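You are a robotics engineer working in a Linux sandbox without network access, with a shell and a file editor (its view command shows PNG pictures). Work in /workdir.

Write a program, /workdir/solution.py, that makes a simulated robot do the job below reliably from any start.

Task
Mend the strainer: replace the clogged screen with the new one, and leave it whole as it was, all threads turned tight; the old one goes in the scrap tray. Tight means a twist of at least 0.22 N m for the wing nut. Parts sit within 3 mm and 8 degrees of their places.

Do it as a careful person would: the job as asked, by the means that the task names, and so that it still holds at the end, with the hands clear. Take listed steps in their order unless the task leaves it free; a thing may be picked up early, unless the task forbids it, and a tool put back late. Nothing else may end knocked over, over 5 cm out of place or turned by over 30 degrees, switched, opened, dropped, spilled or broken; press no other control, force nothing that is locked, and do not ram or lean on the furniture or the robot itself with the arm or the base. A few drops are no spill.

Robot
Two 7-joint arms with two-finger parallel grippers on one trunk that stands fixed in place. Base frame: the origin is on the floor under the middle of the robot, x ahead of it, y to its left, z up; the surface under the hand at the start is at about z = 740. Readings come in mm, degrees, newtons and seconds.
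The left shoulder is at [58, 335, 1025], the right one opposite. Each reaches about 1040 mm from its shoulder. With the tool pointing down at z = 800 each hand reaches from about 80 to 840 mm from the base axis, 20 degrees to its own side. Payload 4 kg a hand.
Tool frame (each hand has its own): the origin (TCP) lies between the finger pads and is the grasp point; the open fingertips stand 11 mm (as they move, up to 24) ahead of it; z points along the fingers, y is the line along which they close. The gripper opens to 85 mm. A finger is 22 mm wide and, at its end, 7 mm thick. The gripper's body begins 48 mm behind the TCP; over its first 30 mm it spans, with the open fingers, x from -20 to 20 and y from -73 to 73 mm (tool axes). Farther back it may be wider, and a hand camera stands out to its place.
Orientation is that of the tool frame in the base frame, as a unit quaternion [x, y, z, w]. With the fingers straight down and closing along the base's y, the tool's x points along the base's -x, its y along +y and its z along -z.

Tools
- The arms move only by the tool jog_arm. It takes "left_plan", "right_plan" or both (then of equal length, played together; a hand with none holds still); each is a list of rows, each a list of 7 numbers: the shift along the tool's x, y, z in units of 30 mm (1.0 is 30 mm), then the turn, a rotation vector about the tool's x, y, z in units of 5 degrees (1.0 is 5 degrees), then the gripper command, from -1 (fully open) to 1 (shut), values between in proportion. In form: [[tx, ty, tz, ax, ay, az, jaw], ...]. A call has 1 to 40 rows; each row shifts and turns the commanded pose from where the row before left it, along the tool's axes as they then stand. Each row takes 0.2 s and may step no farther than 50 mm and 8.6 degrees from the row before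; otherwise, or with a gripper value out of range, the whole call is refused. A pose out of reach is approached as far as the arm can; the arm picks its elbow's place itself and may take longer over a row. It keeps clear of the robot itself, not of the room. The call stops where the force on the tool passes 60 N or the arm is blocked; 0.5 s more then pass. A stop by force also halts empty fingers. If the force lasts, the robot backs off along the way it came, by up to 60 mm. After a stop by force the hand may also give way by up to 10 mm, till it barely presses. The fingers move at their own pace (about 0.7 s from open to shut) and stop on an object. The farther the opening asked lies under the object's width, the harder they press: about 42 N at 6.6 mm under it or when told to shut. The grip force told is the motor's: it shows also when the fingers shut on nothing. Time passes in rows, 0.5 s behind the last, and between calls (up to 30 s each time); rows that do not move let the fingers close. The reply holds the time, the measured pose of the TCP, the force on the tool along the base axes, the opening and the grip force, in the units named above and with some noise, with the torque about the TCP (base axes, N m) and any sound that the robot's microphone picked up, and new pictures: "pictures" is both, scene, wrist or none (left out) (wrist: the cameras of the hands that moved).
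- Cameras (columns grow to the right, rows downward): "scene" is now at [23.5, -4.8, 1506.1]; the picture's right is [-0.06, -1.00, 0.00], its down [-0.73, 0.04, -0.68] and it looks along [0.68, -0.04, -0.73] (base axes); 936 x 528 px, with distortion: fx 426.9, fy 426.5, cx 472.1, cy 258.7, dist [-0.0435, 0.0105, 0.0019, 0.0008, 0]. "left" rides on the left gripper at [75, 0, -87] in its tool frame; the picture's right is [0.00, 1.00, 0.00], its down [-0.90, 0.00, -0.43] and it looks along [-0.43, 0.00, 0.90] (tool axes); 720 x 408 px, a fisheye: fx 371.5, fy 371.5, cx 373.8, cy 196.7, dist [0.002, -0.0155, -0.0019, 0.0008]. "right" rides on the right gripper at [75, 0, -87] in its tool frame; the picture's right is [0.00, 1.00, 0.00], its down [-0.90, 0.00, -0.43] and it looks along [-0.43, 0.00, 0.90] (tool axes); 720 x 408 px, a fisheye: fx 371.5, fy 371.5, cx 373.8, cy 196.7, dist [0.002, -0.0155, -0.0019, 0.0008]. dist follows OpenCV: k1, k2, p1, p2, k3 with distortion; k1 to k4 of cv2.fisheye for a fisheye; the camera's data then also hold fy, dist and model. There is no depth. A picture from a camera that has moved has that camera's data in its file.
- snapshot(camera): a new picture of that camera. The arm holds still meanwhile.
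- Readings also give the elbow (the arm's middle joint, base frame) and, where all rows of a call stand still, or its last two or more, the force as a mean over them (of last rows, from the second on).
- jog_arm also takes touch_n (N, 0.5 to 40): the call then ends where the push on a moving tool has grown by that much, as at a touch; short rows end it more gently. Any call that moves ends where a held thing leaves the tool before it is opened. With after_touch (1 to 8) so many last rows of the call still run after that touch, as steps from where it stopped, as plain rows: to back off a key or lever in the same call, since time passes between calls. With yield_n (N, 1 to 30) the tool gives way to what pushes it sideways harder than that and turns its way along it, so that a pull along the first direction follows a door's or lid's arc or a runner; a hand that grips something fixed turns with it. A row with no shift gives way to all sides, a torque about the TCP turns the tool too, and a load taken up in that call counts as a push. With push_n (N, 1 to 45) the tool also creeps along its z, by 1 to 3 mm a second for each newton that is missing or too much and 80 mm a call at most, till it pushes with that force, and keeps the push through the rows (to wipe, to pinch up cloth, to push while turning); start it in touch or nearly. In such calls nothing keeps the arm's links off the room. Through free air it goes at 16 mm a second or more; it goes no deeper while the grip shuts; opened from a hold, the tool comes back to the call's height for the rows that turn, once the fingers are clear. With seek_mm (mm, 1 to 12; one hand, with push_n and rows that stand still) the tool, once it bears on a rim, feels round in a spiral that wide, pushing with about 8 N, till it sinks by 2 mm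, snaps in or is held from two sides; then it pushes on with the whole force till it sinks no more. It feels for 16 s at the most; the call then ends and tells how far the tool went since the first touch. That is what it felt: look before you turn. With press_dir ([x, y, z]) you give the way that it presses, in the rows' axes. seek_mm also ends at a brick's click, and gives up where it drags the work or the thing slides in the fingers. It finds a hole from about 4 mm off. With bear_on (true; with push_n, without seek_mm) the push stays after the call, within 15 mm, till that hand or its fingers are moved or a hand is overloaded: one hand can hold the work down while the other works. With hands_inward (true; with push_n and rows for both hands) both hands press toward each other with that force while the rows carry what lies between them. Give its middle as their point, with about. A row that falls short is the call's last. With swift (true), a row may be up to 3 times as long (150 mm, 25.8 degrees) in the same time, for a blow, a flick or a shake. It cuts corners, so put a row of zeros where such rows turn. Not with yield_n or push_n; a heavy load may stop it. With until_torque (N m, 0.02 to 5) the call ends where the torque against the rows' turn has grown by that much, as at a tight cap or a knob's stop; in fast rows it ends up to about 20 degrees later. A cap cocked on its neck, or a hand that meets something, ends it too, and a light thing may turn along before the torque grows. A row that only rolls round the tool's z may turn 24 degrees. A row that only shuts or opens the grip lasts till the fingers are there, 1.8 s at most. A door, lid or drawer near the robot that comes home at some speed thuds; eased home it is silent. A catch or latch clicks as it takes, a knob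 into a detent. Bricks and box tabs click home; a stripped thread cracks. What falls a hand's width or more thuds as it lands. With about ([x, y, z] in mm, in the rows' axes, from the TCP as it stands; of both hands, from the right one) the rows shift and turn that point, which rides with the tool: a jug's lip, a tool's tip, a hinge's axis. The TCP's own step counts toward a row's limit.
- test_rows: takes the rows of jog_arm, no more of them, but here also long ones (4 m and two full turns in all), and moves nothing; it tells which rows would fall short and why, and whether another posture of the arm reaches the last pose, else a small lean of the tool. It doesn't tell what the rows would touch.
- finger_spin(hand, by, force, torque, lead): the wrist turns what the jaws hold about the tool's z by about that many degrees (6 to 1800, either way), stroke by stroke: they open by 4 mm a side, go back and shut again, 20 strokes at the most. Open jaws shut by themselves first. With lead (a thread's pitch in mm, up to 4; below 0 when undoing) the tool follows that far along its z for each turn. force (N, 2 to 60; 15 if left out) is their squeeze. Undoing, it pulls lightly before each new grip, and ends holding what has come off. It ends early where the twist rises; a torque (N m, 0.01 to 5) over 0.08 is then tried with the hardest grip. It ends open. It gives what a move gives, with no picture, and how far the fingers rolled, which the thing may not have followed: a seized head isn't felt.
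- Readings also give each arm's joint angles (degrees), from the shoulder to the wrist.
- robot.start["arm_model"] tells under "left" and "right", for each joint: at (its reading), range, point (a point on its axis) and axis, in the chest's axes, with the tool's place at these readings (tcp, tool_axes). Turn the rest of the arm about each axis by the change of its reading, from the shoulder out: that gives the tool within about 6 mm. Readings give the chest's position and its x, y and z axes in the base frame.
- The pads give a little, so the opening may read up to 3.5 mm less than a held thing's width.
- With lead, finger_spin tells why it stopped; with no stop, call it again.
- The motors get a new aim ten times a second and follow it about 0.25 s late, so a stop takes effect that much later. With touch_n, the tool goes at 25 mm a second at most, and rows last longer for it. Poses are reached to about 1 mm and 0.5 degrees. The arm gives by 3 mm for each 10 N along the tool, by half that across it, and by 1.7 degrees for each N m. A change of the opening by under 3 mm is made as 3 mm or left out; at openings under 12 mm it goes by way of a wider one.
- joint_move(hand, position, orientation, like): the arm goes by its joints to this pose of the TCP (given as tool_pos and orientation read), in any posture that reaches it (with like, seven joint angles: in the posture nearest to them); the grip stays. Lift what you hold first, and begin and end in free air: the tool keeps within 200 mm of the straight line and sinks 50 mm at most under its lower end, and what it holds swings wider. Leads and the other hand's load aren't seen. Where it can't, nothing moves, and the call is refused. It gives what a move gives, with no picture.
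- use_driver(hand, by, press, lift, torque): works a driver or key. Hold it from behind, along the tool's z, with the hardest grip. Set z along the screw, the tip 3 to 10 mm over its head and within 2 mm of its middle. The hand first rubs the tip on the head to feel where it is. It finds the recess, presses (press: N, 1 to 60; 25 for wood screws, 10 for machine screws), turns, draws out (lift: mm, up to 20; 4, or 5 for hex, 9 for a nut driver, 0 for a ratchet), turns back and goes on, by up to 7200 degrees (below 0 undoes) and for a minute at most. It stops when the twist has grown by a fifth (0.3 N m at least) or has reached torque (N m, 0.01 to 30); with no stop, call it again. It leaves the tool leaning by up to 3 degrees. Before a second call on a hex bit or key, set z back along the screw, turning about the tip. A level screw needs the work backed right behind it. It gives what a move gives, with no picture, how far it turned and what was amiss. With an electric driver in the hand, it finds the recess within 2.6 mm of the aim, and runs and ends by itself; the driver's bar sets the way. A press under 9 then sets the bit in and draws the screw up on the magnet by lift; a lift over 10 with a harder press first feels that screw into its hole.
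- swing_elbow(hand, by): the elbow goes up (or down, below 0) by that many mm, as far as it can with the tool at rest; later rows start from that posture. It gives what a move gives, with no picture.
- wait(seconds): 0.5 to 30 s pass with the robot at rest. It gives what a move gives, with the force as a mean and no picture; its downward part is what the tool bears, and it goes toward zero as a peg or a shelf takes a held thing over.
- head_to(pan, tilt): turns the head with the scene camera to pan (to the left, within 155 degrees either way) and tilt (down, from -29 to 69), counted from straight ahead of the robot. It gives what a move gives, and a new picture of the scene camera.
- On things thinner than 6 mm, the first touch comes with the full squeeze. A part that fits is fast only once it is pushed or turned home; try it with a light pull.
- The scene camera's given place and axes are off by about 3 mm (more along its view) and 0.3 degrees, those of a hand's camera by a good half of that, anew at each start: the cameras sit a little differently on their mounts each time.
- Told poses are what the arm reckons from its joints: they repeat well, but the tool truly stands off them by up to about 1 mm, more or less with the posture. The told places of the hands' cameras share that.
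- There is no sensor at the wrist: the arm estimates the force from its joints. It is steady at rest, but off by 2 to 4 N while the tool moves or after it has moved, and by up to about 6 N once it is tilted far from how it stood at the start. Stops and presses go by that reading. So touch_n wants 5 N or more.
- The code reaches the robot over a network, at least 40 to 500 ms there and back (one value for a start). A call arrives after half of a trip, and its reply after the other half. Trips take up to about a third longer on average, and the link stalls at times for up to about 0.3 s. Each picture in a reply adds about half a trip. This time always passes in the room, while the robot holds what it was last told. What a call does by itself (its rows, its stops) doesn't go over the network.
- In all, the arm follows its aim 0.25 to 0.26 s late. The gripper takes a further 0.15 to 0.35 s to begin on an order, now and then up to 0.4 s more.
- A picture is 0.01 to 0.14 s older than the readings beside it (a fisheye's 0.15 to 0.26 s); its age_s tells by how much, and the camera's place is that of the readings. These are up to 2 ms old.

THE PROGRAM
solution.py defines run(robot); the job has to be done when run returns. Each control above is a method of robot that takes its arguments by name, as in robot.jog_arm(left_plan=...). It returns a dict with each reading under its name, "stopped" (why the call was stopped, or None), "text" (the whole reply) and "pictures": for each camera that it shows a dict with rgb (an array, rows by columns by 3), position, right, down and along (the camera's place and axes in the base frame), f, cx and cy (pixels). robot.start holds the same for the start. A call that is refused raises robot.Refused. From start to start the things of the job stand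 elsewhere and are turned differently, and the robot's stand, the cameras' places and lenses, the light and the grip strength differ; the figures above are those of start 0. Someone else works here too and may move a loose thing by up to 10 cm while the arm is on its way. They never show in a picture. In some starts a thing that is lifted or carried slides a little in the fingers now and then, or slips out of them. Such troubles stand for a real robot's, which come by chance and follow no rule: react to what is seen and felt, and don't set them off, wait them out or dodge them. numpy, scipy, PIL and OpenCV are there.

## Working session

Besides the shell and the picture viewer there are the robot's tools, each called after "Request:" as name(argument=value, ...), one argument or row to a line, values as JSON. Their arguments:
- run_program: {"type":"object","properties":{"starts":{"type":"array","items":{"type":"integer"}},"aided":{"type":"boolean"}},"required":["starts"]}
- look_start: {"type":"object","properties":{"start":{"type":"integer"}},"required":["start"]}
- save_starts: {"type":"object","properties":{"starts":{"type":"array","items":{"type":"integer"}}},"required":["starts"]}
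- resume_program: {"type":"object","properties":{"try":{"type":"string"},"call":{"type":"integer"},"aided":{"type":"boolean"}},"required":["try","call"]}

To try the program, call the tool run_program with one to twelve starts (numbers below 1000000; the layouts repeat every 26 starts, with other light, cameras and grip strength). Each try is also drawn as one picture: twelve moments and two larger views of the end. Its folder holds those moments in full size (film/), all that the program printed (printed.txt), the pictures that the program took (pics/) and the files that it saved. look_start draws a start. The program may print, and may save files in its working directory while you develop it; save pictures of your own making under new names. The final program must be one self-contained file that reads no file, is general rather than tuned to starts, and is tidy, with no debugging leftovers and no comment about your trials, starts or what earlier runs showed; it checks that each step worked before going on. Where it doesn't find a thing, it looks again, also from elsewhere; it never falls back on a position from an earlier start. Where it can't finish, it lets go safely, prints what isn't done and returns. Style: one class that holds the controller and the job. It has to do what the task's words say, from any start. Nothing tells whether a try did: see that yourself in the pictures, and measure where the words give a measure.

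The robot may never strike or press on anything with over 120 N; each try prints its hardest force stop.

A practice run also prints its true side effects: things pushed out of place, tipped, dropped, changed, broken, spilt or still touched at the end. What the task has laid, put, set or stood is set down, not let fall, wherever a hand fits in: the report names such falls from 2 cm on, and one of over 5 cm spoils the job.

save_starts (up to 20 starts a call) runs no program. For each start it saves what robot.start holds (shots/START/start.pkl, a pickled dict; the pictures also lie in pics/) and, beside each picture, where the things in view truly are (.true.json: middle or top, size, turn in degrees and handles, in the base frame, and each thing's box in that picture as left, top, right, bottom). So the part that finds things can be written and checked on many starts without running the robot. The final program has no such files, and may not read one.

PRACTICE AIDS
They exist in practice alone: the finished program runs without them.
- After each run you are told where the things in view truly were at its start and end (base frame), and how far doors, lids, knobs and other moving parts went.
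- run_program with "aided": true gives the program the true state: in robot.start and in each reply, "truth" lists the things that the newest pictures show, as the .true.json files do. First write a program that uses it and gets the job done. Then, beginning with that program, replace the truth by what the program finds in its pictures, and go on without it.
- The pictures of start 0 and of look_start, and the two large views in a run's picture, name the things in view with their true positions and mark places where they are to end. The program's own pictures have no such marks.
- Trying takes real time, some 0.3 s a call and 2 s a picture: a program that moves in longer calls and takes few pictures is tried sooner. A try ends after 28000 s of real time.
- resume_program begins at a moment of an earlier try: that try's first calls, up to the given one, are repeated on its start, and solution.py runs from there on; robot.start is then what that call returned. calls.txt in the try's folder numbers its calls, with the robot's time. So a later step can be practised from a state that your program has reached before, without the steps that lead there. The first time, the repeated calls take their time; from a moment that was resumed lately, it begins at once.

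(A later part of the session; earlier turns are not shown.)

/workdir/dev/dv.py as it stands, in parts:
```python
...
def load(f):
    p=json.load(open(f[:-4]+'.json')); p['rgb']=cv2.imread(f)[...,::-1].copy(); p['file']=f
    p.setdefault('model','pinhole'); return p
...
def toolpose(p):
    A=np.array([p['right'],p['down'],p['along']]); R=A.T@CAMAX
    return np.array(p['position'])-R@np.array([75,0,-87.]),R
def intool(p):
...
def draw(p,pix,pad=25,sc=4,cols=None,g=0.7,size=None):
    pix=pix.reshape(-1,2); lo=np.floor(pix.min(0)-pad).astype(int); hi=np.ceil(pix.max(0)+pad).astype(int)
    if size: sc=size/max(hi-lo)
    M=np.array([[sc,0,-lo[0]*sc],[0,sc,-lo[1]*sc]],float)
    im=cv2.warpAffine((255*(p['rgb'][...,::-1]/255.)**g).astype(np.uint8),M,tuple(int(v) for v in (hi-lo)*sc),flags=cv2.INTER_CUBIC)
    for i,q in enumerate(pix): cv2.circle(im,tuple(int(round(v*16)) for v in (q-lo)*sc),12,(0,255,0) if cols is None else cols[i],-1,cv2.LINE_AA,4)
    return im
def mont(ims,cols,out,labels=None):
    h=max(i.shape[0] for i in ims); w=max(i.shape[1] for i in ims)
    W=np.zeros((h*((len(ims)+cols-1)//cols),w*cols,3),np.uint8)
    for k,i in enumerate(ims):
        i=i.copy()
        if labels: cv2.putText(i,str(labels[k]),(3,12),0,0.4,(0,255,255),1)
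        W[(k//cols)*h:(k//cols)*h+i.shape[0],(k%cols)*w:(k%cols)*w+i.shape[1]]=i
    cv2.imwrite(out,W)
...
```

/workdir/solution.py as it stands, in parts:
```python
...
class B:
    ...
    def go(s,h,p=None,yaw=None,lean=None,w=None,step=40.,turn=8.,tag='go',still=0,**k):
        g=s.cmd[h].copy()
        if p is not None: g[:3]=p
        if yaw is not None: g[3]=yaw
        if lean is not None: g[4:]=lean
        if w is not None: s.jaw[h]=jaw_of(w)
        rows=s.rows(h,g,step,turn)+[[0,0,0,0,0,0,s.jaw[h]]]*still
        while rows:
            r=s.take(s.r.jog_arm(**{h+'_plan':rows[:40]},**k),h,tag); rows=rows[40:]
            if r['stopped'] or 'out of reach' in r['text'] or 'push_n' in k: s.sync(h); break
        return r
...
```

```bash
cd /workdir; cat > dev/vis.py <<'E'
import itertools
from collections import namedtuple

import cv2
import numpy as np
from scipy.spatial.transform import Rotation

UP = np.array([0.0, 0.0, 1.0])
TABLE = 740.0

Shape = namedtuple("Shape", "tint height radius solids rims outline_weight")
Sighting = namedtuple("Sighting", "foot axes score")


def turn(degrees):
    """The rotation matrix (or matrices) of a rotation vector in degrees."""
    return Rotation.from_rotvec(np.asarray(degrees, float), degrees=True).as_matrix()


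def heading(vector):
    """The direction of a vector seen from above, in degrees."""
    return np.degrees(np.arctan2(vector[1], vector[0]))


def circle(radius, height, x=0.0, y=0.0, count=36):
    """Corners of a level circle, anticlockwise from above."""
    angle = np.arange(count) * 2 * np.pi / count
    return np.column_stack([x + radius * np.cos(angle), y + radius * np.sin(angle), np.full(count, float(height))])


def drum(radius, low, high, x=0.0, y=0.0):
    """Corners of an upright cylinder."""
    return np.vstack([circle(radius, low, x, y), circle(radius, high, x, y)])


def block(xs, ys, zs):
    """Corners of a box."""
    return np.array(list(itertools.product(xs, ys, zs)), float)


def dashes(corners, count):
    """Short strokes, evenly spread along a closed polygon: an array of pairs of points."""
    loop = np.vstack([corners, corners[:1]])
    run = np.concatenate([[0], np.cumsum(np.linalg.norm(np.diff(loop, axis=0), axis=1))])
    marks = np.linspace(0, run[-1], count, endpoint=False)[:, None] + [0.1, 0.9]
    return np.stack([np.interp(marks, run, loop[:, axis]) for axis in range(3)], -1)


def rim(radius, height, side, weight, x=0.0):
    """A level circle that shows as an edge; side is 1 if it is brighter inside, -1 if darker, 0 if either."""
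    return dashes(circle(radius, height, x, count=180), 36), side, weight


WING = [(7, 4), (12.5, 4), (21.7, 12.5), (21.9, 21), (20.5, 23.7), (13.5, 23.7), (12, 22.3), (7, 12)]
STUD_OFFSET = 62.0
SHAPES = {
    "nut": Shape("yellow", 12.0, 23.0,
                 [np.vstack([circle(9.5, 0), circle(9.2, 12)])]
                 + [np.array([(s * r, y, z) for r, z in WING for y in (-2.75, 2.75)]) for s in (1, -1)], [], 1.0),
    "ring": Shape("red", 9.0, 20.0, [drum(19.5, 0, 9)], [rim(13.2, 9, -1, 0.5)], 1.0),
    "screen": Shape("bright", 87.0, 20.0, [drum(19.4, 0, 74.5), drum(12.4, 74, 86.5)],
                    [rim(10, 87, -1, 2.0), rim(19.4, 74, 0, 0.7)], 1.0),
    "housing": Shape("bright", 110.0, 74.0,
                     [drum(27.1, 86, 107), drum(24, 0, 110), block((-55, 55), (-8, 8), (88, 101))]
                     + [drum(11.1, 86, 110, x) for x in (STUD_OFFSET, -STUD_OFFSET)],
                     [rim(24.1, 110, 0, 1.0), rim(27.1, 107, 0, 0.7)]
                     + [rim(r, 110, side, weight, x) for x in (STUD_OFFSET, -STUD_OFFSET)
                        for r, side, weight in ((11.1, 1, 0.8), (6.0, 0, 0.3))], 1.0),
    "tray": Shape("yellow", 35.0, 92.0,
                  [np.vstack([drum(10, 0, 35, x, y) for x in (-65, 65) for y in (-45, 45)])], [], 1.0),
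}


def project(pic, points):
    """Pixels at which a picture shows points of the base frame."""
    local = (points - pic["position"]) @ np.array([pic["right"], pic["down"], pic["along"]]).T
    x, y, z = local[..., 0], local[..., 1], np.maximum(local[..., 2], 1e-3)
    k = pic["dist"]
    if pic["model"] == "fisheye":
        radius = np.hypot(x, y) + 1e-9
        angle = np.arctan2(radius, z)
        a2 = angle * angle
        scale = angle * (1 + a2 * (k[0] + a2 * (k[1] + a2 * (k[2] + a2 * k[3])))) / radius
        u, v = x * scale, y * scale
    else:
        x, y = x / z, y / z
        r2 = np.minimum(x * x + y * y, 3.0)
        scale = 1 + r2 * (k[0] + r2 * (k[1] + r2 * k[4]))
        u = x * scale + 2 * k[2] * x * y + k[3] * (r2 + 2 * x * x)
        v = y * scale + 2 * k[3] * x * y + k[2] * (r2 + 2 * y * y)
    return np.stack([pic["f"] * u + pic["cx"], pic["fy"] * v + pic["cy"]], -1)


def sample(image, pixels):
    """Values of an image between its pixels; zero outside it."""
    flat = pixels.reshape(-1, 2).astype(np.float32)
    values = cv2.remap(image, np.resize(flat, (len(flat) // 1024 + 1, 1024, 2)), None, cv2.INTER_LINEAR)
    return values.reshape(-1, *image.shape[2:])[:len(flat)].reshape(*pixels.shape[:-1], *image.shape[2:])


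def tint(pic, name):
    """How bright, yellow or red each pixel is, with the camera's colour cast taken out."""
    if name not in pic:
        rgb = pic["rgb"].astype(np.float32)
        coarse = cv2.resize(rgb, None, fx=0.125, fy=0.125, interpolation=cv2.INTER_AREA).reshape(-1, 3) + 1
        cast = np.median(coarse / coarse.mean(1, keepdims=True), 0)
        weights = {"bright": (1 / 3, 1 / 3, 1 / 3), "yellow": (0.5, 0.5, -1), "red": (1, -2, 1)}[name]
        pic[name] = rgb @ (np.array(weights) / cast).astype(np.float32)
    return pic[name]


def slopes(pic, name, blur=1.0):
    """The gradient of a tint, scaled so that a faint edge is about 1 at any blur."""
    if (name, blur) not in pic:
        smooth = cv2.GaussianBlur(tint(pic, name), (0, 0), blur) * ((blur + 0.5) / 48)
        pic[name, blur] = np.dstack([cv2.Sobel(smooth, cv2.CV_32F, 1, 0), cv2.Sobel(smooth, cv2.CV_32F, 0, 1)])
    return pic[name, blur]


def silhouette(pic, solids, foot, axes):
    """Strokes along the outline of convex solids as the picture shows them, in the solids' own frame."""
    pixels = [project(pic, foot + solid @ axes.T).astype(np.float32) for solid in solids]
    hulls = [cv2.convexHull(p, clockwise=True, returnPoints=False)[:, 0] for p in pixels]
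    outlines = [p[hull] for p, hull in zip(pixels, hulls)]
    lengths = np.array([cv2.arcLength(outline, True) + 1 for outline in outlines])
    strokes = []
    for index, count in enumerate(np.ceil(120 * lengths / lengths.sum()).astype(int)):
        others = outlines[:index] + outlines[index + 1:]
        own = dashes(solids[index][hulls[index]], count)
        middles = project(pic, foot + own.mean(1) @ axes.T)
        strokes.append(own[[all(cv2.pointPolygonTest(o, tuple(m), True) < -0.3 for o in others) for m in middles]])
    return np.concatenate(strokes)


def edge_match(pic, gradient, strokes, side):
    """How well strokes lie on edges of that side, up to 1."""
    pixels = project(pic, strokes)
    along = pixels[..., 1, :] - pixels[..., 0, :]
    slope = sample(gradient, pixels.mean(-2))
    length = np.linalg.norm(along, axis=-1) + 1e-9
    inward = (slope[..., 0] * along[..., 1] - slope[..., 1] * along[..., 0]) / length
    across = np.abs(slope[..., 0] * along[..., 0] + slope[..., 1] * along[..., 1]) / length
    return ((side * inward if side else np.abs(inward) - across) / (np.hypot(inward, across) + 1)).mean(-1)


def climb(score, counts, rounds):
    """The best steps along several ways: a grid of so many steps either side, then ever finer ones."""
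    best, step = np.zeros(len(counts)), 1.0
    for _ in range(rounds):
        grid = best + step * np.array(list(itertools.product(*[np.arange(-n, n + 1) for n in counts])))
        values = np.concatenate([score(part) for part in np.array_split(grid, len(grid) // 1000 + 1)])
        best, step, counts = grid[np.argmax(values)], step * 0.6, np.minimum(counts, 1)
    return best, float(values.max())


def shifts(reach, step, *directions):
    """Ways for a fit: so far along each direction, in such steps."""
    return [(np.r_[step * np.asarray(d, float), 0, 0, 0], int(np.ceil(reach / step))) for d in directions]


def spins(reach, step, *directions):
    """Ways for a fit: so many degrees about each direction, in such steps."""
    return [(np.r_[0, 0, 0, step * np.asarray(d, float)], int(np.ceil(reach / step))) for d in directions]


def level(reach, step):
    """Ways for a fit of a part whose height is known."""
    return shifts(reach, step, (1, 0, 0), (0, 1, 0))


def fit(pic, kind, foot, axes, ways, fine=True):
    """Moves a part's model along the given ways till its edges lie on those of the picture."""
    shape = SHAPES[kind]
    steps, counts = np.array([way for way, _ in ways]), np.array([count for _, count in ways])
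    pivot = shape.height * UP
    top = foot + axes @ pivot
    blur = max(1.0, round(1.2 * np.linalg.norm(steps[0, :3]) * pic["f"] / np.linalg.norm(top - pic["position"])) / 2)
    for blur, rounds in ((blur, 3), (1.0, 7))[:1 + fine]:
        gradient = slopes(pic, shape.tint, blur)
        cues = [(silhouette(pic, shape.solids, top - axes @ pivot, axes), 1, shape.outline_weight)]
        if axes[:, 2] @ (pic["position"] - top) > 0:
            cues += shape.rims

        def score(grid):
            moves = grid @ steps
            turned = (turn(moves[:, 3:]) @ axes).transpose(0, 2, 1)[:, None]
            return sum(weight * edge_match(pic, gradient, (strokes - pivot) @ turned + (top + moves[:, :3])[:, None, None], side)
                       for strokes, side, weight in cues) / sum(weight for _, _, weight in cues)

        best, value = climb(score, counts, rounds)
        top, axes = top + (best @ steps)[:3], turn((best @ steps)[3:]) @ axes
        steps, counts = steps / 2, np.minimum(counts, 1)
    return Sighting(top - axes @ pivot, axes, value)


def scan(pic, kind, rests, centre, radius):
    """All that looks like a part within a radius, the likeliest first. A rest is a foot's height and axes."""
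    shape = SHAPES[kind]
    tile = 30.0 if kind != "tray" else 60.0
    image = cv2.GaussianBlur(tint(pic, shape.tint), (0, 0), 1.5)
    usual = np.median(image) * 1.3 if shape.tint == "bright" else 0
    span = np.arange(-(radius // tile), radius // tile + 1) * tile
    inside = block(*[np.linspace(-tile / 2, tile / 2, 5)] * 2, [0])
    found = []
    for height, axes in rests:
        middle = axes[:, 2] * shape.height / 2
        for dx, dy in itertools.product(span, span):
            foot = np.array([centre[0] + dx, centre[1] + dy, height])
            if np.hypot(dx, dy) <= radius and np.mean(sample(image, project(pic, foot + middle + inside)) > usual + 20) > 0.1:
                found.append(fit(pic, kind, foot, axes, level(tile / 2, tile / 10), fine=False))
    distinct = []
    for rough in sorted(found, key=lambda seen: -seen.score):
        if len(distinct) < 8 and all(np.linalg.norm(rough.foot - other.foot) > 15 for other in distinct):
            distinct.append(rough)
    ways = level(3, 1.5) + spins(16 * (kind not in ("ring", "screen") or rests[0][1][2, 2] < 0.9), 4, UP)
    return sorted((fit(pic, kind, seen.foot, seen.axes, ways) for seen in distinct), key=lambda seen: -seen.score)


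def upright(height, step=180):
    """Rests of a part that stands at a height, turned every so many degrees."""
    return [(height, turn(yaw * UP)) for yaw in range(0, 180, step)]
E
cat >> dev/dv.py <<'E'
def show(p,kind,s,size=260,pad=12):
    import vis
    sh=vis.SHAPES[kind]; S=np.concatenate([vis.silhouette(p,sh.solids,s.foot,s.axes)]+[r[0] for r in sh.rims])
    return draw(p,vis.project(p,S.mean(1)@s.axes.T+s.foot),pad=pad,size=size)
E
cat > dev/t_s.py <<'E'
from dv import *; from vis import *
for d in sorted(glob.glob('runs/016_start*')):
    O=pickle.load(open(d+'/out.pkl','rb'))
    for tag,c,p,last,tr in O:
        if tag!=sys.argv[1]: continue
        print(d[9:],c)
        for kind,name,rests in(('screen','new screen',upright(740)),('nut','wing nut',upright(902,30)),('tray','scrap tray',upright(740,20))):
            t0=time.time(); F=scan(p,kind,rests,(600,50),420)
            T=[np.array(t.get('centre',t.get('top'))[:2]) for t in tr if t['name']==name]
            print('  ',kind,len(T),f'{time.time()-t0:.1f}s',*[(lambda e:f'*{f.score:.2f}({e:.0f})' if e<15 else f'{f.score:.2f}')(min([np.linalg.norm(f.foot[:2]-t) for t in T]+[999])) for f in F[:6]])
E
python3 dev/t_s.py scene
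```

```text
start0 scene
   screen 1 0.5s 0.45 0.43 0.40 0.39 0.37 0.36
   nut 2 1.2s *0.68(2) *0.64(2) 0.62 0.58 *0.50(9) 0.48
   tray 1 0.9s *0.83(4) 0.43 0.39 0.39 0.33 0.33
start10 scene
   screen 1 0.8s *0.64(3) 0.46 0.45 0.45 0.42 0.39
   nut 2 1.2s *0.67(4) 0.65 *0.64(4) 0.63 0.56 0.47
   tray 1 0.9s *0.84(3) 0.45 0.42 0.41 0.39 0.38
start11 scene
   screen 1 0.6s 0.43 0.43 0.43 0.39 0.39 0.39
   nut 2 1.1s *0.64(4) 0.60 *0.59(5) 0.58 0.51 0.47
   tray 1 0.7s *0.81(3) *0.61(5) 0.42 0.40 0.35 0.34
start18 scene
   screen 1 0.4s *0.68(3) 0.48 0.48 0.41 0.37 0.37
   nut 2 1.3s *0.67(6) 0.65 0.65 *0.61(7) 0.52 0.51
   tray 1 0.7s *0.84(7) 0.46 0.45 0.42 0.35 0.35
start20 scene
   screen 1 0.7s *0.71(5) 0.49 0.47 0.46 0.44 0.41
   nut 2 1.4s *0.71(4) *0.70(5) 0.65 0.63 0.56 0.55
   tray 1 1.1s *0.86(5) *0.45(8) 0.44 0.43 0.41 0.41
start21 scene
   screen 1 0.3s 0.47 0.46 0.46 0.43 0.42 0.39
   nut 2 1.1s *0.67(4) *0.66(4) 0.59 0.58 0.56 0.51
   tray 1 0.9s *0.83(5) 0.52 *0.42(10) 0.41 0.39 0.39
start22 scene
   screen 1 0.4s 0.45 0.41 0.39 0.37 0.35 0.35
   nut 2 1.1s *0.67(4) 0.64 0.63 *0.59(5) 0.50 0.49
   tray 1 0.9s *0.84(4) *0.65(14) 0.45 0.45 0.43 0.38
start23 scene
   screen 1 0.5s 0.43 0.42 0.40 0.40 0.38 0.38
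   nut 2 1.3s *0.65(12) *0.63(12) 0.59 0.55 *0.51(4) 0.45
   tray 1 1.1s *0.85(7) *0.66(11) 0.46 0.45 0.44 0.42
start24 scene
   screen 1 0.6s 0.44 0.44 0.43 0.43 0.40 0.37
   nut 2 1.2s *0.63(3) *0.63(3) 0.59 0.51 0.48 0.46
   tray 1 0.8s *0.83(5) *0.57(8) *0.48(10) 0.43 0.42 0.41
start3 scene
   screen 1 0.7s *0.63(6) 0.44 0.43 0.43 0.42 0.40
   nut 2 1.3s *0.68(8) *0.66(9) 0.61 0.57 0.55 0.51
   tray 1 1.2s *0.84(7) *0.49(10) 0.42 0.41 0.38 0.38
start6 scene
   screen 1 0.6s 0.47 0.46 0.41 0.40 0.39 0.37
   nut 2 1.4s 0.72 0.68 0.66 0.62 0.50 0.45
   tray 1 1.2s 0.87 0.45 0.44 0.42 0.42 *0.40(11)
start9 scene
   screen 1 0.8s 0.46 0.45 0.45 0.44 0.40 0.40
   nut 2 1.3s *0.65(15) *0.64(14) 0.58 0.56 0.53 0.53
   tray 1 1.0s *0.84(14) *0.53(9) 0.50 0.48 0.44 0.42
```

```bash
cd /workdir; cat > dev/t_s2.py <<'E'
from dv import *; from vis import *
ims=[];lab=[]
for d in sorted(glob.glob('runs/016_start*')):
    O=pickle.load(open(d+'/out.pkl','rb'))
    tag,c,p,last,tr=O[-1]
    t=[t for t in tr if t['name']=='new screen'][0]; f=np.array([*t['centre'][:2],740.])
    s=fit(p,'screen',f,np.eye(3),level(20,1.5)); s2=fit(p,'screen',f+[7,7,0],np.eye(3),level(21,3),fine=False)
    im=cv2.GaussianBlur(tint(p,'bright'),(0,0),1.5)
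    print(d,s.foot-f,round(s.score,2),s2.foot-f,round(s2.score,2),np.median(im),sample(im,project(p,s.foot[None]+[0,0,43])),p['age_s'],last)
    ims.append(show(p,'screen',s,240)); lab.append(d[9:])
mont(ims,6,'v/a.png',lab)
E
python3 dev/t_s2.py
```

```text
runs/016_start0 [ 1.8  -1.56  0.  ] 0.71 [ 2.08 -2.    0.  ] 0.7 86.52166 [110.13] 0.096 None
runs/016_start10 [1.26 2.87 0.  ] 0.64 [1.   3.28 0.  ] 0.63 91.77407 [140.37] 0.028 None
runs/016_start11 [0.36 2.85 0.  ] 0.69 [0.28 2.92 0.  ] 0.69 69.502014 [83.71] 0.036 None
runs/016_start18 [ 2.49 -1.77  0.  ] 0.68 [ 2.2 -2.   0. ] 0.68 92.84489 [117.27] 0.029 None
runs/016_start20 [-2.12 -4.23  0.  ] 0.71 [-2.   -4.28  0.  ] 0.71 110.44425 [140.16] 0.041 None
runs/016_start21 [0.87 4.14 0.  ] 0.65 [1. 4. 0.] 0.65 122.1361 [127.34] 0.033 None
runs/016_start22 [ 2.57 -0.21  0.  ] 0.53 [2.2  0.28 0.  ] 0.53 108.45073 [121.83] 0.039 None
runs/016_start23 [7.56 5.07 0.  ] 0.61 [8.08 4.72 0.  ] 0.6 129.36295 [126.23] 0.039 None
runs/016_start24 [-5.62 -1.54  0.  ] 0.62 [-6.08 -2.    0.  ] 0.62 85.31482 [94.37] 0.046 None
runs/016_start3 [6.13 0.77 0.  ] 0.63 [6.28 1.   0.  ] 0.63 78.79421 [148.65] 0.077 None
runs/016_start6 [19.5  4.6  0. ] 0.63 [19.  4.  0.] 0.63 117.36995 [143.6] 0.017 None
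runs/016_start9 [ 6.76 13.59  0.  ] 0.66 [ 7.   14.08  0.  ] 0.65 85.07309 [104.79] 0.021 None
```

View /workdir/v/a.png

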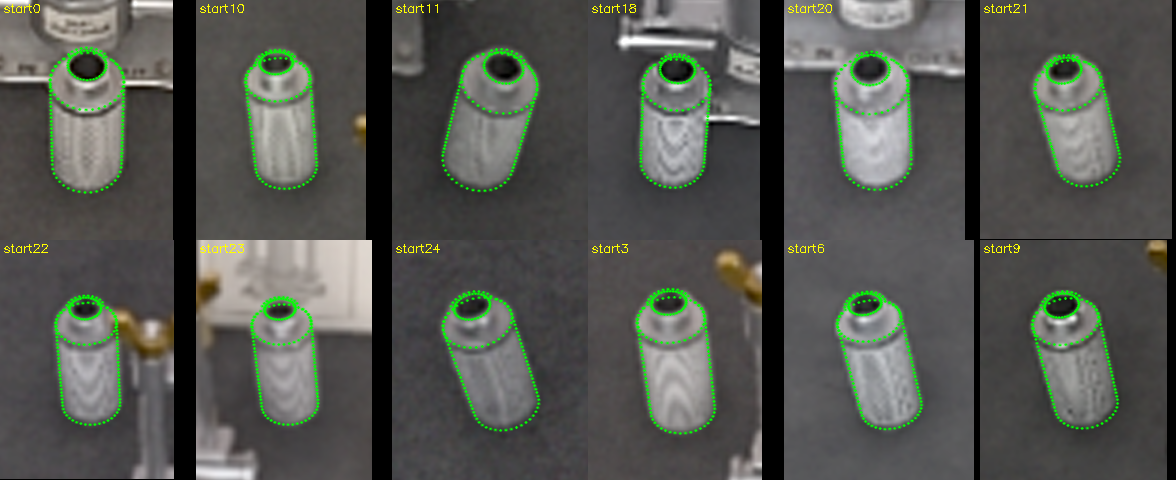

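```bash
cd /workdir; python3 - <<'E'
s=open('dev/vis.py').read()
s=s.replace('''    usual = np.median(image) * 1.3 if shape.tint == "bright" else 0
''','')
s=s.replace('''inside = block(*[np.linspace(-tile / 2, tile / 2, 5)] * 2, [0])''','''around = block(*[np.linspace(-tile, tile, 11)] * 2, [0])''')
s=s.replace('''np.mean(sample(image, project(pic, foot + middle + inside)) > usual + 20) > 0.1''','''np.ptp(sample(image, project(pic, foot + middle + around))) > 20''')
open('dev/vis.py','w').write(s)
E
sed -i 's/e<15/e<24/' dev/t_s.py; python3 dev/t_s.py scene | grep -v tray; python3 dev/t_s.py over | head -64
```

```text
start0 scene
   screen 1 1.9s *0.71(2) 0.45 0.43 0.40 0.39 0.37
   nut 2 2.3s *0.68(2) *0.64(2) 0.62 0.58 *0.50(9) 0.48
start10 scene
   screen 1 1.8s *0.64(3) 0.46 0.45 0.45 0.42 0.42
   nut 2 2.4s *0.67(4) 0.65 *0.64(4) 0.63 0.56 0.47
start11 scene
   screen 1 1.6s *0.69(3) 0.43 0.43 0.43 0.39 0.39
   nut 2 1.7s *0.64(4) 0.60 *0.59(5) 0.58 0.51 0.47
start18 scene
   screen 1 1.5s *0.68(3) 0.48 0.48 0.41 0.41 0.39
   nut 2 2.0s *0.67(6) 0.65 0.65 *0.61(7) 0.52 0.51
start20 scene
   screen 1 1.9s *0.71(5) 0.49 0.47 0.46 0.44 0.41
   nut 2 2.5s *0.71(4) *0.70(5) 0.65 0.63 0.56 0.55
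start21 scene
   screen 1 2.0s *0.65(4) 0.47 0.46 0.46 0.43 0.42
   nut 2 2.0s *0.67(4) *0.66(4) 0.59 0.58 0.56 0.51
start22 scene
   screen 1 1.9s *0.53(3) 0.47 0.45 0.43 0.41 0.41
   nut 2 2.2s *0.67(4) 0.64 0.63 *0.59(5) 0.50 0.49
start23 scene
   screen 1 2.3s *0.61(9) 0.43 0.42 0.40 0.40 0.39
   nut 2 2.5s *0.65(12) *0.63(12) 0.59 0.55 *0.51(4) 0.45
start24 scene
   screen 1 2.1s *0.62(6) 0.44 0.44 0.43 0.43 0.40
   nut 2 2.0s *0.63(3) *0.63(3) 0.59 0.51 0.48 0.46
start3 scene
   screen 1 1.9s *0.63(6) 0.44 0.43 0.43 0.42 0.40
   nut 2 2.7s *0.68(8) *0.66(9) 0.61 0.57 0.55 0.51
start6 scene
   screen 1 2.1s *0.63(20) 0.47 0.46 0.43 0.41 0.40
   nut 2 2.9s *0.72(18) *0.68(17) 0.66 0.62 0.50 0.45
start9 scene
   screen 1 2.0s *0.66(15) 0.46 0.45 0.45 0.44 0.40
   nut 2 2.7s *0.65(15) *0.64(14) 0.58 0.56 0.53 0.53
start0 left
   screen 1 2.2s *0.80(2) 0.39 0.39 0.37 0.33 0.32
   nut 2 1.7s *0.68(3) *0.65(2) 0.43 0.42 0.37 0.34
   tray 1 1.8s *0.82(5) 0.36 *0.36(18) 0.35 0.33 0.31
start0 right
   screen 1 2.6s *0.78(1) 0.37 0.36 0.33 0.32 0.29
   nut 2 2.2s *0.70(1) 0.41 0.39 *0.36(17) 0.33 0.32
   tray 2 2.0s *0.82(1) 0.39 0.38 0.29 0.28 0.28
start10 left
   screen 1 2.3s *0.76(3) 0.32 0.31 0.31 0.30 0.29
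   nut 2 1.9s *0.53(3) 0.52 *0.47(3) 0.44 0.42 0.42
   tray 1 1.5s *0.69(4) 0.50 0.38 0.37 0.34 0.31
start10 right
   screen 1 2.7s *0.67(2) 0.40 0.40 0.38 0.38 0.38
   nut 2 3.2s *0.77(2) 0.44 0.42 0.37 0.36 0.35
   tray 2 2.3s *0.87(2) 0.41 0.40 0.39 0.36 0.36
start11 left
   screen 1 2.2s *0.73(6) 0.33 0.31 0.30 0.30 0.30
   nut 2 1.7s *0.72(4) *0.54(5) 0.51 0.45 0.41 0.38
   tray 1 1.0s *0.66(9) *0.48(23) 0.42 *0.38(18) 0.35 0.27
start11 right
   screen 1 2.5s *0.79(2) 0.39 0.37 0.36 0.35 0.35
   nut 2 2.2s *0.71(1) *0.67(0) 0.41 0.38 0.37 0.34
   tray 2 2.0s *0.75(1) 0.41 0.41 *0.38(24) 0.36 0.24
start18 left
   screen 1 2.0s *0.71(2) 0.34 0.33 0.31 0.31 0.30
   nut 2 1.7s *0.67(4) 0.57 *0.55(4) 0.53 *0.47(20) *0.45(18)
   tray 1 1.1s *0.69(8) 0.44 0.41 0.31 0.27 0.27
start18 right
   screen 1 2.3s *0.75(4) 0.41 0.39 0.38 0.36 0.34
   nut 2 2.3s *0.66(3) *0.55(4) 0.46 0.44 0.44 0.43
   tray 2 1.9s *0.70(3) 0.48 0.43 0.40 0.28 0.25
start20 left
   screen 1 2.3s *0.80(1) 0.38 0.36 0.36 0.36 0.35
   nut 2 2.6s *0.73(1) *0.68(1) 0.45 0.40 0.39 0.38
   tray 2 2.2s *0.82(2) 0.43 0.40 0.38 0.38 *0.37(23)
start20 right
   screen 1 2.7s *0.75(5) 0.37 0.36 0.35 0.35 0.34
   nut 2 2.3s *0.76(8) *0.74(5) 0.43 0.39 0.38 0.38
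   tray 2 2.8s *0.85(5) 0.41 *0.40(24) 0.37 0.36 *0.35(24)
start21 left
   screen 1 2.0s *0.82(2) 0.33 0.31 0.31 0.30 0.29
   nut 2 1.8s *0.71(1) 0.44 0.43 0.34 0.32 0.32
   tray 2 1.8s *0.66(1) 0.38 0.37 0.37 0.34 0.32
start21 right
   screen 1 2.7s *0.67(3) 0.44 0.41 0.37 0.36 0.36
   nut 2 2.3s *0.74(3) *0.72(3) 0.41 0.41 0.37 0.37
   tray 2 2.6s *0.73(3) 0.43 0.37 *0.34(18) 0.32 0.28
start22 left
   screen 1 2.2s *0.76(3) 0.34 0.34 0.33 0.31 0.30
   nut 2 1.8s *0.53(2) 0.52 *0.47(3) 0.45 0.44 0.44
   tray 1 1.5s *0.71(4) 0.51 0.36 0.35 0.31 0.28
start22 right
   screen 1 2.6s *0.62(3) 0.38 0.37 0.37 0.35 0.34
   nut 2 1.8s *0.71(2) 0.40 0.40 0.35 0.32 0.30
   tray 2 1.9s *0.83(3) 0.40 0.40 0.38 0.34 0.33
start23 left
   screen 1 2.5s *0.52(4) 0.48 0.38 0.37 0.37 0.36
   nut 2 3.4s *0.70(4) *0.57(3) 0.55 0.46 0.46 0.45
   tray 2 2.4s *0.69(5) *0.35(22) *0.30(16) 0.28 0.27 0.22
start23 right
   screen 1 2.5s *0.59(8) 0.38 0.38 0.35 0.34 0.33
   nut 2 2.6s *0.74(7) 0.53 0.46 0.44 0.44 0.43
   tray 2 2.1s *0.70(2) 0.38 0.35 *0.31(16) 0.30 0.28
```

```bash
cd /workdir; python3 - <<'E'
s=open('dev/vis.py').read()
old=s[s.index('    "screen": Shape('):s.index('    "housing": Shape(')]
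s=s.replace(old,old.replace('"screen"','"new screen"'))
s=s.replace('''

def project(pic''','''SHAPES["old screen"] = SHAPES["new screen"]._replace(tint="yellow")


def project(pic''').replace('''}
SHAPES["old''','''}
SHAPES["old''')
s=s.replace('''kind not in ("ring", "screen") or rests[0][1][2, 2] < 0.9''','len(rests) > 1')
open('dev/vis.py','w').write(s)
E
cat > dev/job.py <<'E'


# The hand. A pose is x, y, z of the TCP, then yaw (never wrapped), pitch and roll in degrees.

DOWN = np.diag([-1.0, 1.0, -1.0])
SIDES = {"left": 1, "right": -1}
YAW_RANGE = {"left": (-5, 305), "right": (-305, 5)}
WING_YAW = {"left": 90.0, "right": -270.0}
FULLY_OPEN = 85.0

Grip = namedtuple("Grip", "height depth open shut width lead")
GRIPS = {
    "nut": Grip(height=7.0, depth=5.0, open=54, shut=0, width=18.5, lead=16),
    "ring": Grip(height=5.5, depth=3.7, open=56, shut=37, width=37, lead=16),
    "new screen": Grip(height=62.0, depth=14.0, open=60, shut=0, width=38.5, lead=22),
    "old screen": Grip(height=62.0, depth=14.0, open=60, shut=0, width=38.5, lead=22),
    "housing": Grip(height=98.0, depth=20.0, open=85, shut=0, width=53.5, lead=94),
}
SEAT_HEIGHT = {"nut": 162.0, "ring": 127.0, "new screen": 52.0, "old screen": 52.0, "housing": 52.0}
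BASE = [block((-58, 58), (-44, 44), (0, 15)), block((-84, 84), (-16, 16), (0, 52)), drum(30, 0, 52), drum(12, 0, 68),
        drum(6, 0, 182, STUD_OFFSET), drum(6, 0, 182, -STUD_OFFSET)]
PITCH = 1.25
THREAD_LENGTH = 8.0
WING_LAG = 15.0
TIGHT_TORQUE = 0.55
CARRY_HEIGHT = TABLE + 120
LIKELY = 0.42
CELL = 2.0
MAP_ORIGIN = np.array([0.0, -900.0])


def kind_of(name):
    return "nut" if name.endswith("nut") else name


def orientation(pose):
    """The tool's axes at a pose (or poses)."""
    yaw, pitch, roll = np.moveaxis(np.asarray(pose, float)[..., 3:], -1, 0)
    return turn(yaw[..., None] * UP) @ turn(np.stack([roll, -pitch, 0 * yaw], -1)) @ DOWN


def as_pose(position, axes, near):
    """The pose with these axes whose yaw is nearest to the given one."""
    swing = Rotation.align_vectors([axes[:, 2]], [-UP])[0]
    yaw = nearest(heading(-swing.inv().apply(axes[:, 0])), near, 360)
    roll, pitch, _ = turn(-yaw * UP) @ swing.as_rotvec(degrees=True)
    return np.r_[position, yaw, -pitch, roll]


def nearest(angle, near, period):
    """The angle, give or take whole periods, that is nearest to another."""
    return near + (angle - near + period / 2) % period - period / 2


def raised(pose, by):
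    return pose + np.r_[0, 0, by, 0, 0, 0]


def at_least(pose, height):
    return raised(pose, max(0.0, height - pose[2]))


def fingertip(opening):
    """How far the fingertips stand ahead of the TCP."""
    return float(np.interp(opening, [0, 19, 39, 54, 70, 85], [24.0, 24.4, 22.7, 20.1, 16.3, 11.1]))


def grip_pose(kind, foot, yaw, tilt):
    """The pose at which the pads meet an upright part at its gripping height."""
    grip = GRIPS[kind]
    pose = np.r_[foot + grip.height * UP, yaw, tilt]
    pose[:3] -= (fingertip(grip.width) - grip.depth) * orientation(pose)[:, 2]
    return pose


def hand_points(opening):
    """Points on the lower side of the fingers, the gripper's body and the camera, in the tool's frame."""
    tip, half = fingertip(opening), opening / 2
    fingers = [block((-wide, 0, wide), side * (half + np.linspace(0, out, 4)), [tip - back])
               for side in (1, -1) for back, wide, out in ((0, 11, 7), (15, 11, 13), (30, 17, 24), (42, 19, 33))]
    return np.vstack(fingers + [block(np.linspace(-20, 20, 5), np.linspace(-1, 1, 15) * (half + 35), [-48]),
                                circle(34, -78), circle(48, -78),
                                block(np.linspace(45, 100, 7), np.linspace(-54, 54, 12), [-72])])


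def pad_strokes():
    """Strokes round the grey side faces of the fully open pads, in the tool's frame."""
    corners = np.array([[[11, y - 2.55, -25.6], [11, y + 2.55, -25.6], [11, y + 2.55, 8.6], [11, y - 2.55, 8.6]]
                        for y in (46.82, -46.82)])
    sides = (np.roll(corners, -1, 1) - corners)[:, :, None, None]
    marks = np.linspace(0.2, 0.8, 8)[:, None, None] + np.array([-0.01, 0.01])[:, None]
    return (corners[:, :, None, None] + sides * marks).reshape(-1, 2, 3)


def cells(points):
    """Where points lie in a map of the table, as column and row."""
    return np.rint((points[..., :2] - MAP_ORIGIN) / CELL).astype(np.int32)


def solids_of(name, part):
    return [part.foot + solid @ part.axes.T for solid in SHAPES[kind_of(name)].solids]


def lowest(heights, points, poses):
    """The least TCP height at which points of the tool's frame clear a height map, for each pose."""
    offsets = points @ orientation(poses).transpose(0, 2, 1)
    where = np.clip(cells(offsets + poses[:, None, :3]), 0, np.array(heights.shape[::-1]) - 1)
    return (heights[where[..., 1], where[..., 0]] - offsets[..., 2]).max(1)


class StrainerMender:
    """Drives the robot and mends the strainer. A check that fails raises RuntimeError."""

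    def __init__(self, robot):
        self.robot = robot
        self.state = dict(robot.start)
        self.aim, self.opening, self.mount = {}, {}, {}
        for hand, side in SIDES.items():
            self.aim[hand] = self.measured(hand, side * (150 - self.state[f"{hand}_joint angles"][6]))
            self.opening[hand] = FULLY_OPEN
            pic, axes = robot.start["pictures"][hand], orientation(self.aim[hand])
            self.mount[hand] = (axes.T @ (pic["position"] - self.aim[hand][:3]),
                                np.array([pic["right"], pic["down"], pic["along"]]) @ axes)
        self.hand = "left"
        self.held = None
        self.parts, self.seats, self.nut_hands = {}, {}, {}
        self.base = None
        self.scene_bias = np.zeros(3)

    # Moving the hand in use

    def measured(self, hand=None, near=None):
        hand = hand or self.hand
        axes = Rotation.from_quat(self.state[f"{hand}_orientation"]).as_matrix()
        return as_pose(self.state[f"{hand}_tool_pos"], axes, self.aim[hand][3] if near is None else near)

    def width(self):
        return self.state[f"{self.hand}_grip_width"]

    def still(self, count=1):
        return [[0, 0, 0, 0, 0, 0, 1 - 2 * self.opening[self.hand] / FULLY_OPEN]] * count

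    def rows_to(self, goal, step=40.0):
        """Rows from the present aim to a pose, which becomes the aim."""
        start, self.aim[self.hand] = self.aim[self.hand], goal
        way = goal - start
        count = int(np.ceil(max(np.linalg.norm(way[:3]) / step, (abs(way[3]) + np.linalg.norm(way[4:])) / 8, 1)))
        poses = np.linspace(start, goal, count + 1)
        axes = orientation(poses)
        return [[*(a.T @ way[:3] / count / 30), *(Rotation.from_matrix(a.T @ b).as_rotvec(degrees=True) / 5), self.still()[0][6]]
                for a, b in zip(axes, axes[1:])]

    def rows_rolling(self, yaw, step=22.5):
        """Rows that roll the tool about its own axis till it has this yaw."""
        start = self.aim[self.hand]
        by = yaw - start[3]
        self.aim[self.hand] = np.r_[start[:3], yaw, turn(-by * UP)[:2, :2] @ start[4:]]
        count = int(np.ceil(abs(by) / step))
        return [[0, 0, 0, 0, 0, -by / count / 5, self.still()[0][6]] for _ in range(count)]

    def rows_gripping(self, opening):
        self.opening[self.hand] = opening
        return self.still()

    def jog(self, rows, **guard):
        """Plays rows, and tells whether the guard (touch_n or until_torque) ended them."""
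        for first in range(0, len(rows), 40):
            plan = [[float(value) for value in row] for row in rows[first:first + 40]]
            reply = self.robot.jog_arm(**{f"{self.hand}_plan": plan}, **guard)
            self.state.update(reply)
            if reply["stopped"] or "out of reach" in reply["text"]:
                self.aim[self.hand] = self.measured(near=self.yaw_by_wrist())
                reason = reply["stopped"] or "a pose was out of reach"
                if guard and ("touch" in reason or "torque" in reason):
                    return True
                raise RuntimeError(reason)
        return False

    def yaw_by_wrist(self):
        """The yaw as the joints tell it, well enough to count whole turns."""
        return SIDES[self.hand] * (150 - self.state[f"{self.hand}_joint angles"][6])

    def settle(self, goal, step=40.0, **guard):
        """Goes to a pose in free air and corrects till the readings agree with it."""
        for _ in range(3):
            self.aim[self.hand] = self.measured()
            if self.jog(self.rows_to(goal, step) + self.still(), **guard):
                return True
            miss = self.measured() - goal
            if np.linalg.norm(miss[:3]) < 0.4 and np.abs(miss[3:]).max() < 0.4:
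                break
        return False

    def reach_left(self, hand, poses):
        """How many mm the arm could still stretch at each pose."""
        model = self.robot.start["arm_model"][hand]
        joints = np.array(model["point"])
        shoulder = np.r_[joints[0, :2], joints[1, 2]] + self.robot.start["chest position"]
        length = np.linalg.norm(joints[3] - joints[1]) + np.linalg.norm(joints[5] - joints[3])
        wrists = poses[..., :3] - np.linalg.norm(model["tcp"] - joints[5]) * orientation(poses)[..., 2]
        return length - np.linalg.norm(wrists - shoulder, axis=-1)

    def height_map(self, margin, without=()):
        """How high the known things stand over each cell of the table, widened by a margin."""
        solids = [self.base.foot + solid @ self.base.axes.T for solid in BASE] if self.base else []
        solids += [s for name, part in self.parts.items() if name not in without for s in solids_of(name, part)]
        heights = np.full((900, 600), TABLE, np.float32)
        for solid in sorted(solids, key=lambda s: s[:, 2].max()):
            cv2.fillConvexPoly(heights, cv2.convexHull(cells(solid)), float(solid[:, 2].max()))
        size = 2 * int(margin / CELL) + 1
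        return cv2.dilate(heights, cv2.getStructuringElement(cv2.MORPH_ELLIPSE, (size, size)))

    def travel(self, goal):
        """Goes to a pose by the lowest way that keeps the hand and its load clear of everything."""
        start = self.aim[self.hand] = self.measured()
        points = hand_points(self.opening[self.hand])
        if self.held:
            points = np.vstack([points] + solids_of(*self.held))
        heights = np.maximum(self.height_map(10, self.held[:1] if self.held else ()) + 8, CARRY_HEIGHT)
        near_start, near_goal = (np.r_[min(pose[0], 520), pose[1:]] for pose in (start, goal))
        routes = []
        for stops in ([], [near_goal], [near_start], [near_start, near_goal]):
            route = [start]
            for begin, end in zip([start] + stops, stops + [goal]):
                height = lowest(heights, points, np.linspace(begin, end, 60)).max()
                route += [at_least(begin, height), at_least(end, height)]
            route.append(goal)
            spare = self.reach_left(self.hand, np.linspace(route[:-1], route[1:], 12).reshape(-1, 6)).min()
            routes.append((100 * max(0, 3 - spare) + 15 * len(stops) + max(pose[2] for pose in route[1:]), route))
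        route = min(routes, key=lambda entry: entry[0])[1]
        rows = []
        for pose in route[1:]:
            if np.abs(pose - self.aim[self.hand]).max() > 0.01:
                rows += self.rows_to(pose, 25.0 if self.held else 40.0) + self.still()
        self.jog(rows)
        self.settle(goal)

    def park(self):
        self.travel(np.r_[300, 430 * SIDES[self.hand], 1080, self.aim[self.hand][3], 0, 0])

    def use(self, hand):
        if hand != self.hand:
            self.park()
            self.hand = hand

    # Seeing

    def look(self):
        """A picture from the hand in use, placed by the tool's readings and the calibrated mount."""
        pic = dict(self.robot.snapshot(camera=self.hand)["pictures"][self.hand])
        pose = self.measured()
        place, axes = self.mount[self.hand]
        pic["position"] = pose[:3] + orientation(pose) @ place
        pic["right"], pic["down"], pic["along"] = axes @ orientation(pose).T
        return pic

    def overview(self):
        pic = dict(self.robot.snapshot(camera="scene")["pictures"]["scene"])
        pic["position"] = pic["position"] + self.scene_bias
        return pic

    def calibrate(self):
        """Finds where the hand's camera really sits from how it sees the pads."""
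        self.jog(self.rows_gripping(FULLY_OPEN))
        for x, y, pitch in ((400, 300, -15), (380, 200, -20), (450, 350, 0)):
            self.travel(np.r_[x, y * SIDES[self.hand], 1000, 0, pitch, 0])
            pic, pose = self.look(), self.measured()
            shift, score = climb(lambda grid: edge_match(
                pic, slopes(pic, "bright"), pose[:3] + (pad_strokes() - 0.6 * grid[:, None, None]) @ orientation(pose).T, 1),
                (9, 8, 11), 9)
            if score > 0.6:
                place, axes = self.mount[self.hand]
                self.mount[self.hand] = (place + 0.6 * shift, axes)
                return
        raise RuntimeError(f"the {self.hand} camera could not be calibrated")

    def views(self, around):
        """Pictures of the table, one after another: from the head, then from the hands at several places."""
        self.park()
        yield self.overview()
        for dx, dy in ((-130, 0), (-60, 170), (-60, -170), (-260, 150), (-260, -150), (-30, 60), (-30, -60)):
            x, y = min(around[0] + dx, 620), around[1] + dy
            self.use("left" if y > 0 else "right")
            self.travel(np.r_[x, y, 1040, 0, 10 if x > 540 else 0, 0])
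            yield self.look()

    def sight(self, pic, name, reach, spin=0):
        """Fits a part near where it is thought to be, and notes what is found."""
        part = self.parts[name]
        seen = fit(pic, kind_of(name), part.foot, part.axes, level(reach, min(2.0, reach / 4)) + spins(spin, 4, UP))
        if seen.score < LIKELY:
            return None
        self.parts[name] = seen
        return seen

    def find_strainer(self):
        """Finds two nuts a stud spacing apart with the housing between them, then measures each from near."""
        for pic in self.views((650, 50)):
            nuts = scan(pic, "nut", upright(TABLE + SEAT_HEIGHT["nut"], 30), (600, 50), 450)
            pairs = []
            for pair in itertools.combinations(nuts, 2):
                left, right = sorted(pair, key=lambda nut: -nut.foot[1])
                if abs(np.linalg.norm(left.foot - right.foot) - 2 * STUD_OFFSET) < 7:
                    foot = np.r_[(left.foot + right.foot)[:2] / 2, TABLE + SEAT_HEIGHT["housing"]]
                    housing = fit(pic, "housing", foot, turn(heading(left.foot - right.foot) * UP), level(4, 2))
                    pairs.append((left.score + right.score + 2 * housing.score, left, right))
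            if pairs:
                _, left, right = max(pairs, key=lambda entry: entry[0])
                self.note_strainer(left, right)
                if all(self.measure_nut(name) for name in ("right nut", "left nut")):
                    self.note_strainer(self.parts["left nut"], self.parts["right nut"])
                    if pic["model"] != "fisheye":
                        self.scene_bias = np.r_[(self.base.foot - (left.foot + right.foot) / 2)[:2], 0]
                    return
        raise RuntimeError("the strainer was not found")

    def note_strainer(self, left, right):
        foot = np.r_[(left.foot + right.foot)[:2] / 2, TABLE]
        self.base = Sighting(foot, turn(heading(left.foot - right.foot) * UP), 1.0)
        self.seats = {name: self.base._replace(foot=foot + SEAT_HEIGHT[name] * UP)
                      for name in ("housing", "ring", "old screen", "new screen")}
        self.seats.update({"left nut": left, "right nut": right})
        self.parts.update({name: seat for name, seat in self.seats.items() if name != "new screen"})

    def measure_nut(self, name):
        """Looks at a seated nut from well above it, then from just above it."""
        for above, reach, spin in ((75, 26, 24), (38, 5, 12)):
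            hand = max(SIDES, key=lambda h: self.reach_left(h, np.r_[self.parts[name].foot, 0, 0, 0]))
            self.nut_hands[name] = hand
            self.use(hand)
            self.jog(self.rows_gripping(GRIPS["nut"].open))
            pose = grip_pose("nut", self.parts[name].foot + above * UP, WING_YAW[hand], (0, 0))
            self.travel(self.leaned(pose, pose[2] + 10))
            if not self.sight(self.look(), name, reach, spin):
                return False
        return True

    def leaned(self, pose, height):
        """An upright pose, leaned just enough for the arm to reach that height over it."""
        outward = turn(-pose[3] * UP)[:2, :2] @ (pose[:2] - self.robot.start["arm_model"][self.hand]["point"][0][:2])
        for lean in np.arange(0, 25, 0.2):
            tilt = lean * outward / np.linalg.norm(outward)
            if self.reach_left(self.hand, np.r_[pose[:2], height, pose[3], tilt]) > 5:
                break
        return np.r_[pose[:4], tilt]

    def search(self, name):
        """Finds a loose part anew, wherever it is on the table."""
        kind = kind_of(name)
        last = self.parts.pop(name, self.base)
        rests = upright(TABLE, {"nut": 30, "housing": 15, "tray": 20}.get(kind, 180))
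        for pic in self.views(last.foot):
            for seen in scan(pic, kind, rests, (580, self.base.foot[1]), 450):
                taken = any(np.linalg.norm((seen.foot - part.foot)[:2]) < 30 for part in self.parts.values())
                if seen.score > 0.5 and not taken:
                    self.parts[name] = seen
                    return
        raise RuntimeError(f"the {name} was not found")

    # Picking and placing

    def free_spot(self, name):
        """A bare place on the near side of the table where a part can wait."""
        taken = (self.height_map(0, [name]) > TABLE).astype(np.uint8)
        room = CELL * cv2.distanceTransform(1 - taken, cv2.DIST_L2, 5)
        source = self.parts[name]
        spots = block(np.arange(390, 540, 10), self.base.foot[1] + np.arange(-260, 261, 10), [TABLE])
        column, row = cells(spots).T
        cost = 5 * np.maximum(0, SHAPES[kind_of(name)].radius + 85 - room[row, column]) + np.linalg.norm(spots - source.foot, axis=1)
        return Sighting(spots[np.argmin(cost)], turn(heading(source.axes[:, 0]) * UP), 1.0)

    def grip_options(self, name, hand, tilt, place, maps):
        """Yaws at which the hand could hold a part at a place, with what each costs."""
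        kind = kind_of(name)
        low, high = YAW_RANGE[hand]
        period = 180 if kind in ("nut", "housing") else 15
        first = heading(place.axes[:, 0]) + (WING_LAG if kind == "nut" else 0)
        yaws = np.arange(nearest(first, low + period / 2 - 10, period), high + 10, period)
        poses = np.array([grip_pose(kind, place.foot, yaw, tilt) for yaw in yaws])
        spare = self.reach_left(hand, np.array([self.hover(kind, pose) for pose in poses]))
        points = hand_points(GRIPS[kind].open)
        tight, roomy = (lowest(heights, points, poses) > poses[:, 2] + 1 for heights in maps)
        return yaws, 1000 * tight + 60 * roomy + 1000 * (spare < 5) + np.maximum(0, 30 - spare)

    def hover(self, kind, pose):
        """The pose over a grip from which the hand looks at the part, and to which it lifts it."""
        return at_least(raised(pose, GRIPS[kind].lead + 20), CARRY_HEIGHT + fingertip(0) + GRIPS[kind].height - GRIPS[kind].depth)

    def choose_grip(self, name, goal):
        """The hand, its tilt and its yaws at both ends that suit carrying a part to a goal."""
        kind = kind_of(name)
        places = (self.parts[name], goal)
        without = [name, "tray"] if kind == "old screen" else [name]
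        maps = [self.height_map(margin, without) for margin in (4, 14)]
        if kind == "nut":
            hand = self.nut_hands[name]
            self.use(hand)
            ways = [(hand, self.stud_pose(name, WING_YAW[hand] + WING_LAG)[4:])]
        else:
            pitches = {"housing": (-20, -25), "ring": (0, -5, -10)}.get(kind, (0, -10, -20, -30))
            ways = [(hand, (pitch, 0)) for hand in SIDES for pitch in pitches]
        choices = []
        for hand, tilt in ways:
            (begins, first), (ends, second) = (self.grip_options(name, hand, tilt, place, maps) for place in places)
            if kind == "nut":
                ends, second = np.array([WING_YAW[hand] + WING_LAG]), np.zeros(1)
            cost = (first[:, None] + second + 0.1 * np.abs(begins[:, None] - ends) + 0.02 * np.abs(begins[:, None])
                    + 0.5 * abs(tilt[0]) + 5 * (hand != self.hand))
            i, j = np.unravel_index(np.argmin(cost), cost.shape)
            choices.append((cost[i, j], hand, tilt, begins[i], ends[j]))
        cost, *choice = min(choices, key=lambda entry: entry[0])
        if cost >= 1000:
            raise RuntimeError(f"no grip reaches the {name}")
        return choice

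    def pick(self, name, goal):
        """Takes a part and lifts it; gives the yaw at which to set it down."""
        kind, grip = kind_of(name), GRIPS[kind_of(name)]
        spin = 12 * (kind in ("nut", "housing"))
        hand, tilt, yaw, final_yaw = self.choose_grip(name, goal)
        self.use(hand)
        self.jog(self.rows_gripping(grip.open))
        offset = yaw - heading(self.parts[name].axes[:, 0])

        def pose():
            part = self.parts[name]
            return grip_pose(kind, part.foot, nearest(heading(part.axes[:, 0]) + offset, yaw, 360), tilt)

        self.travel(self.hover(kind, pose()))
        if not self.sight(self.look(), name, 20, spin):
            self.search(name)
            raise RuntimeError(f"the {name} was not where it had been")
        self.settle(np.r_[pose()[:2], self.aim[hand][2], pose()[3:]])
        if self.settle(pose(), 5, touch_n=8) or not self.sight(self.look(), name, 4, spin):
            raise RuntimeError(f"the fingers did not get round the {name}")
        self.settle(pose())
        self.jog(self.rows_gripping(grip.shut) + self.still())
        self.note_held(name, self.parts[name])
        self.lift(kind)
        return final_yaw

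    def note_held(self, name, part):
        pose = self.measured()
        axes = orientation(pose)
        self.held = name, Sighting(axes.T @ (part.foot - pose[:3]), axes.T @ part.axes, part.score)

    def held_part(self):
        """Where the part in the hand is, by the tool's readings."""
        pose, part = self.measured(), self.held[1]
        return Sighting(pose[:3] + orientation(pose) @ part.foot, orientation(pose) @ part.axes, part.score)

    def lift(self, kind):
        self.check_held()
        self.jog(self.rows_to(raised(self.aim[self.hand], GRIPS[kind].lead), 5))
        self.check_held()

    def check_held(self):
        if abs(self.width() - GRIPS[kind_of(self.held[0])].width) > 3.5:
            raise RuntimeError(f"the {self.held[0]} is not in the fingers")

    def measure_held(self, pic):
        """Sees how the part sits in the fingers now."""
        self.check_held()
        name, part = self.held[0], self.held_part()
        kind = kind_of(name)
        closing = orientation(self.measured())[:, 1]
        ray = part.foot + SHAPES[kind].height * part.axes[:, 2] - pic["position"]
        ray /= np.linalg.norm(ray)
        across = np.cross(ray, closing)
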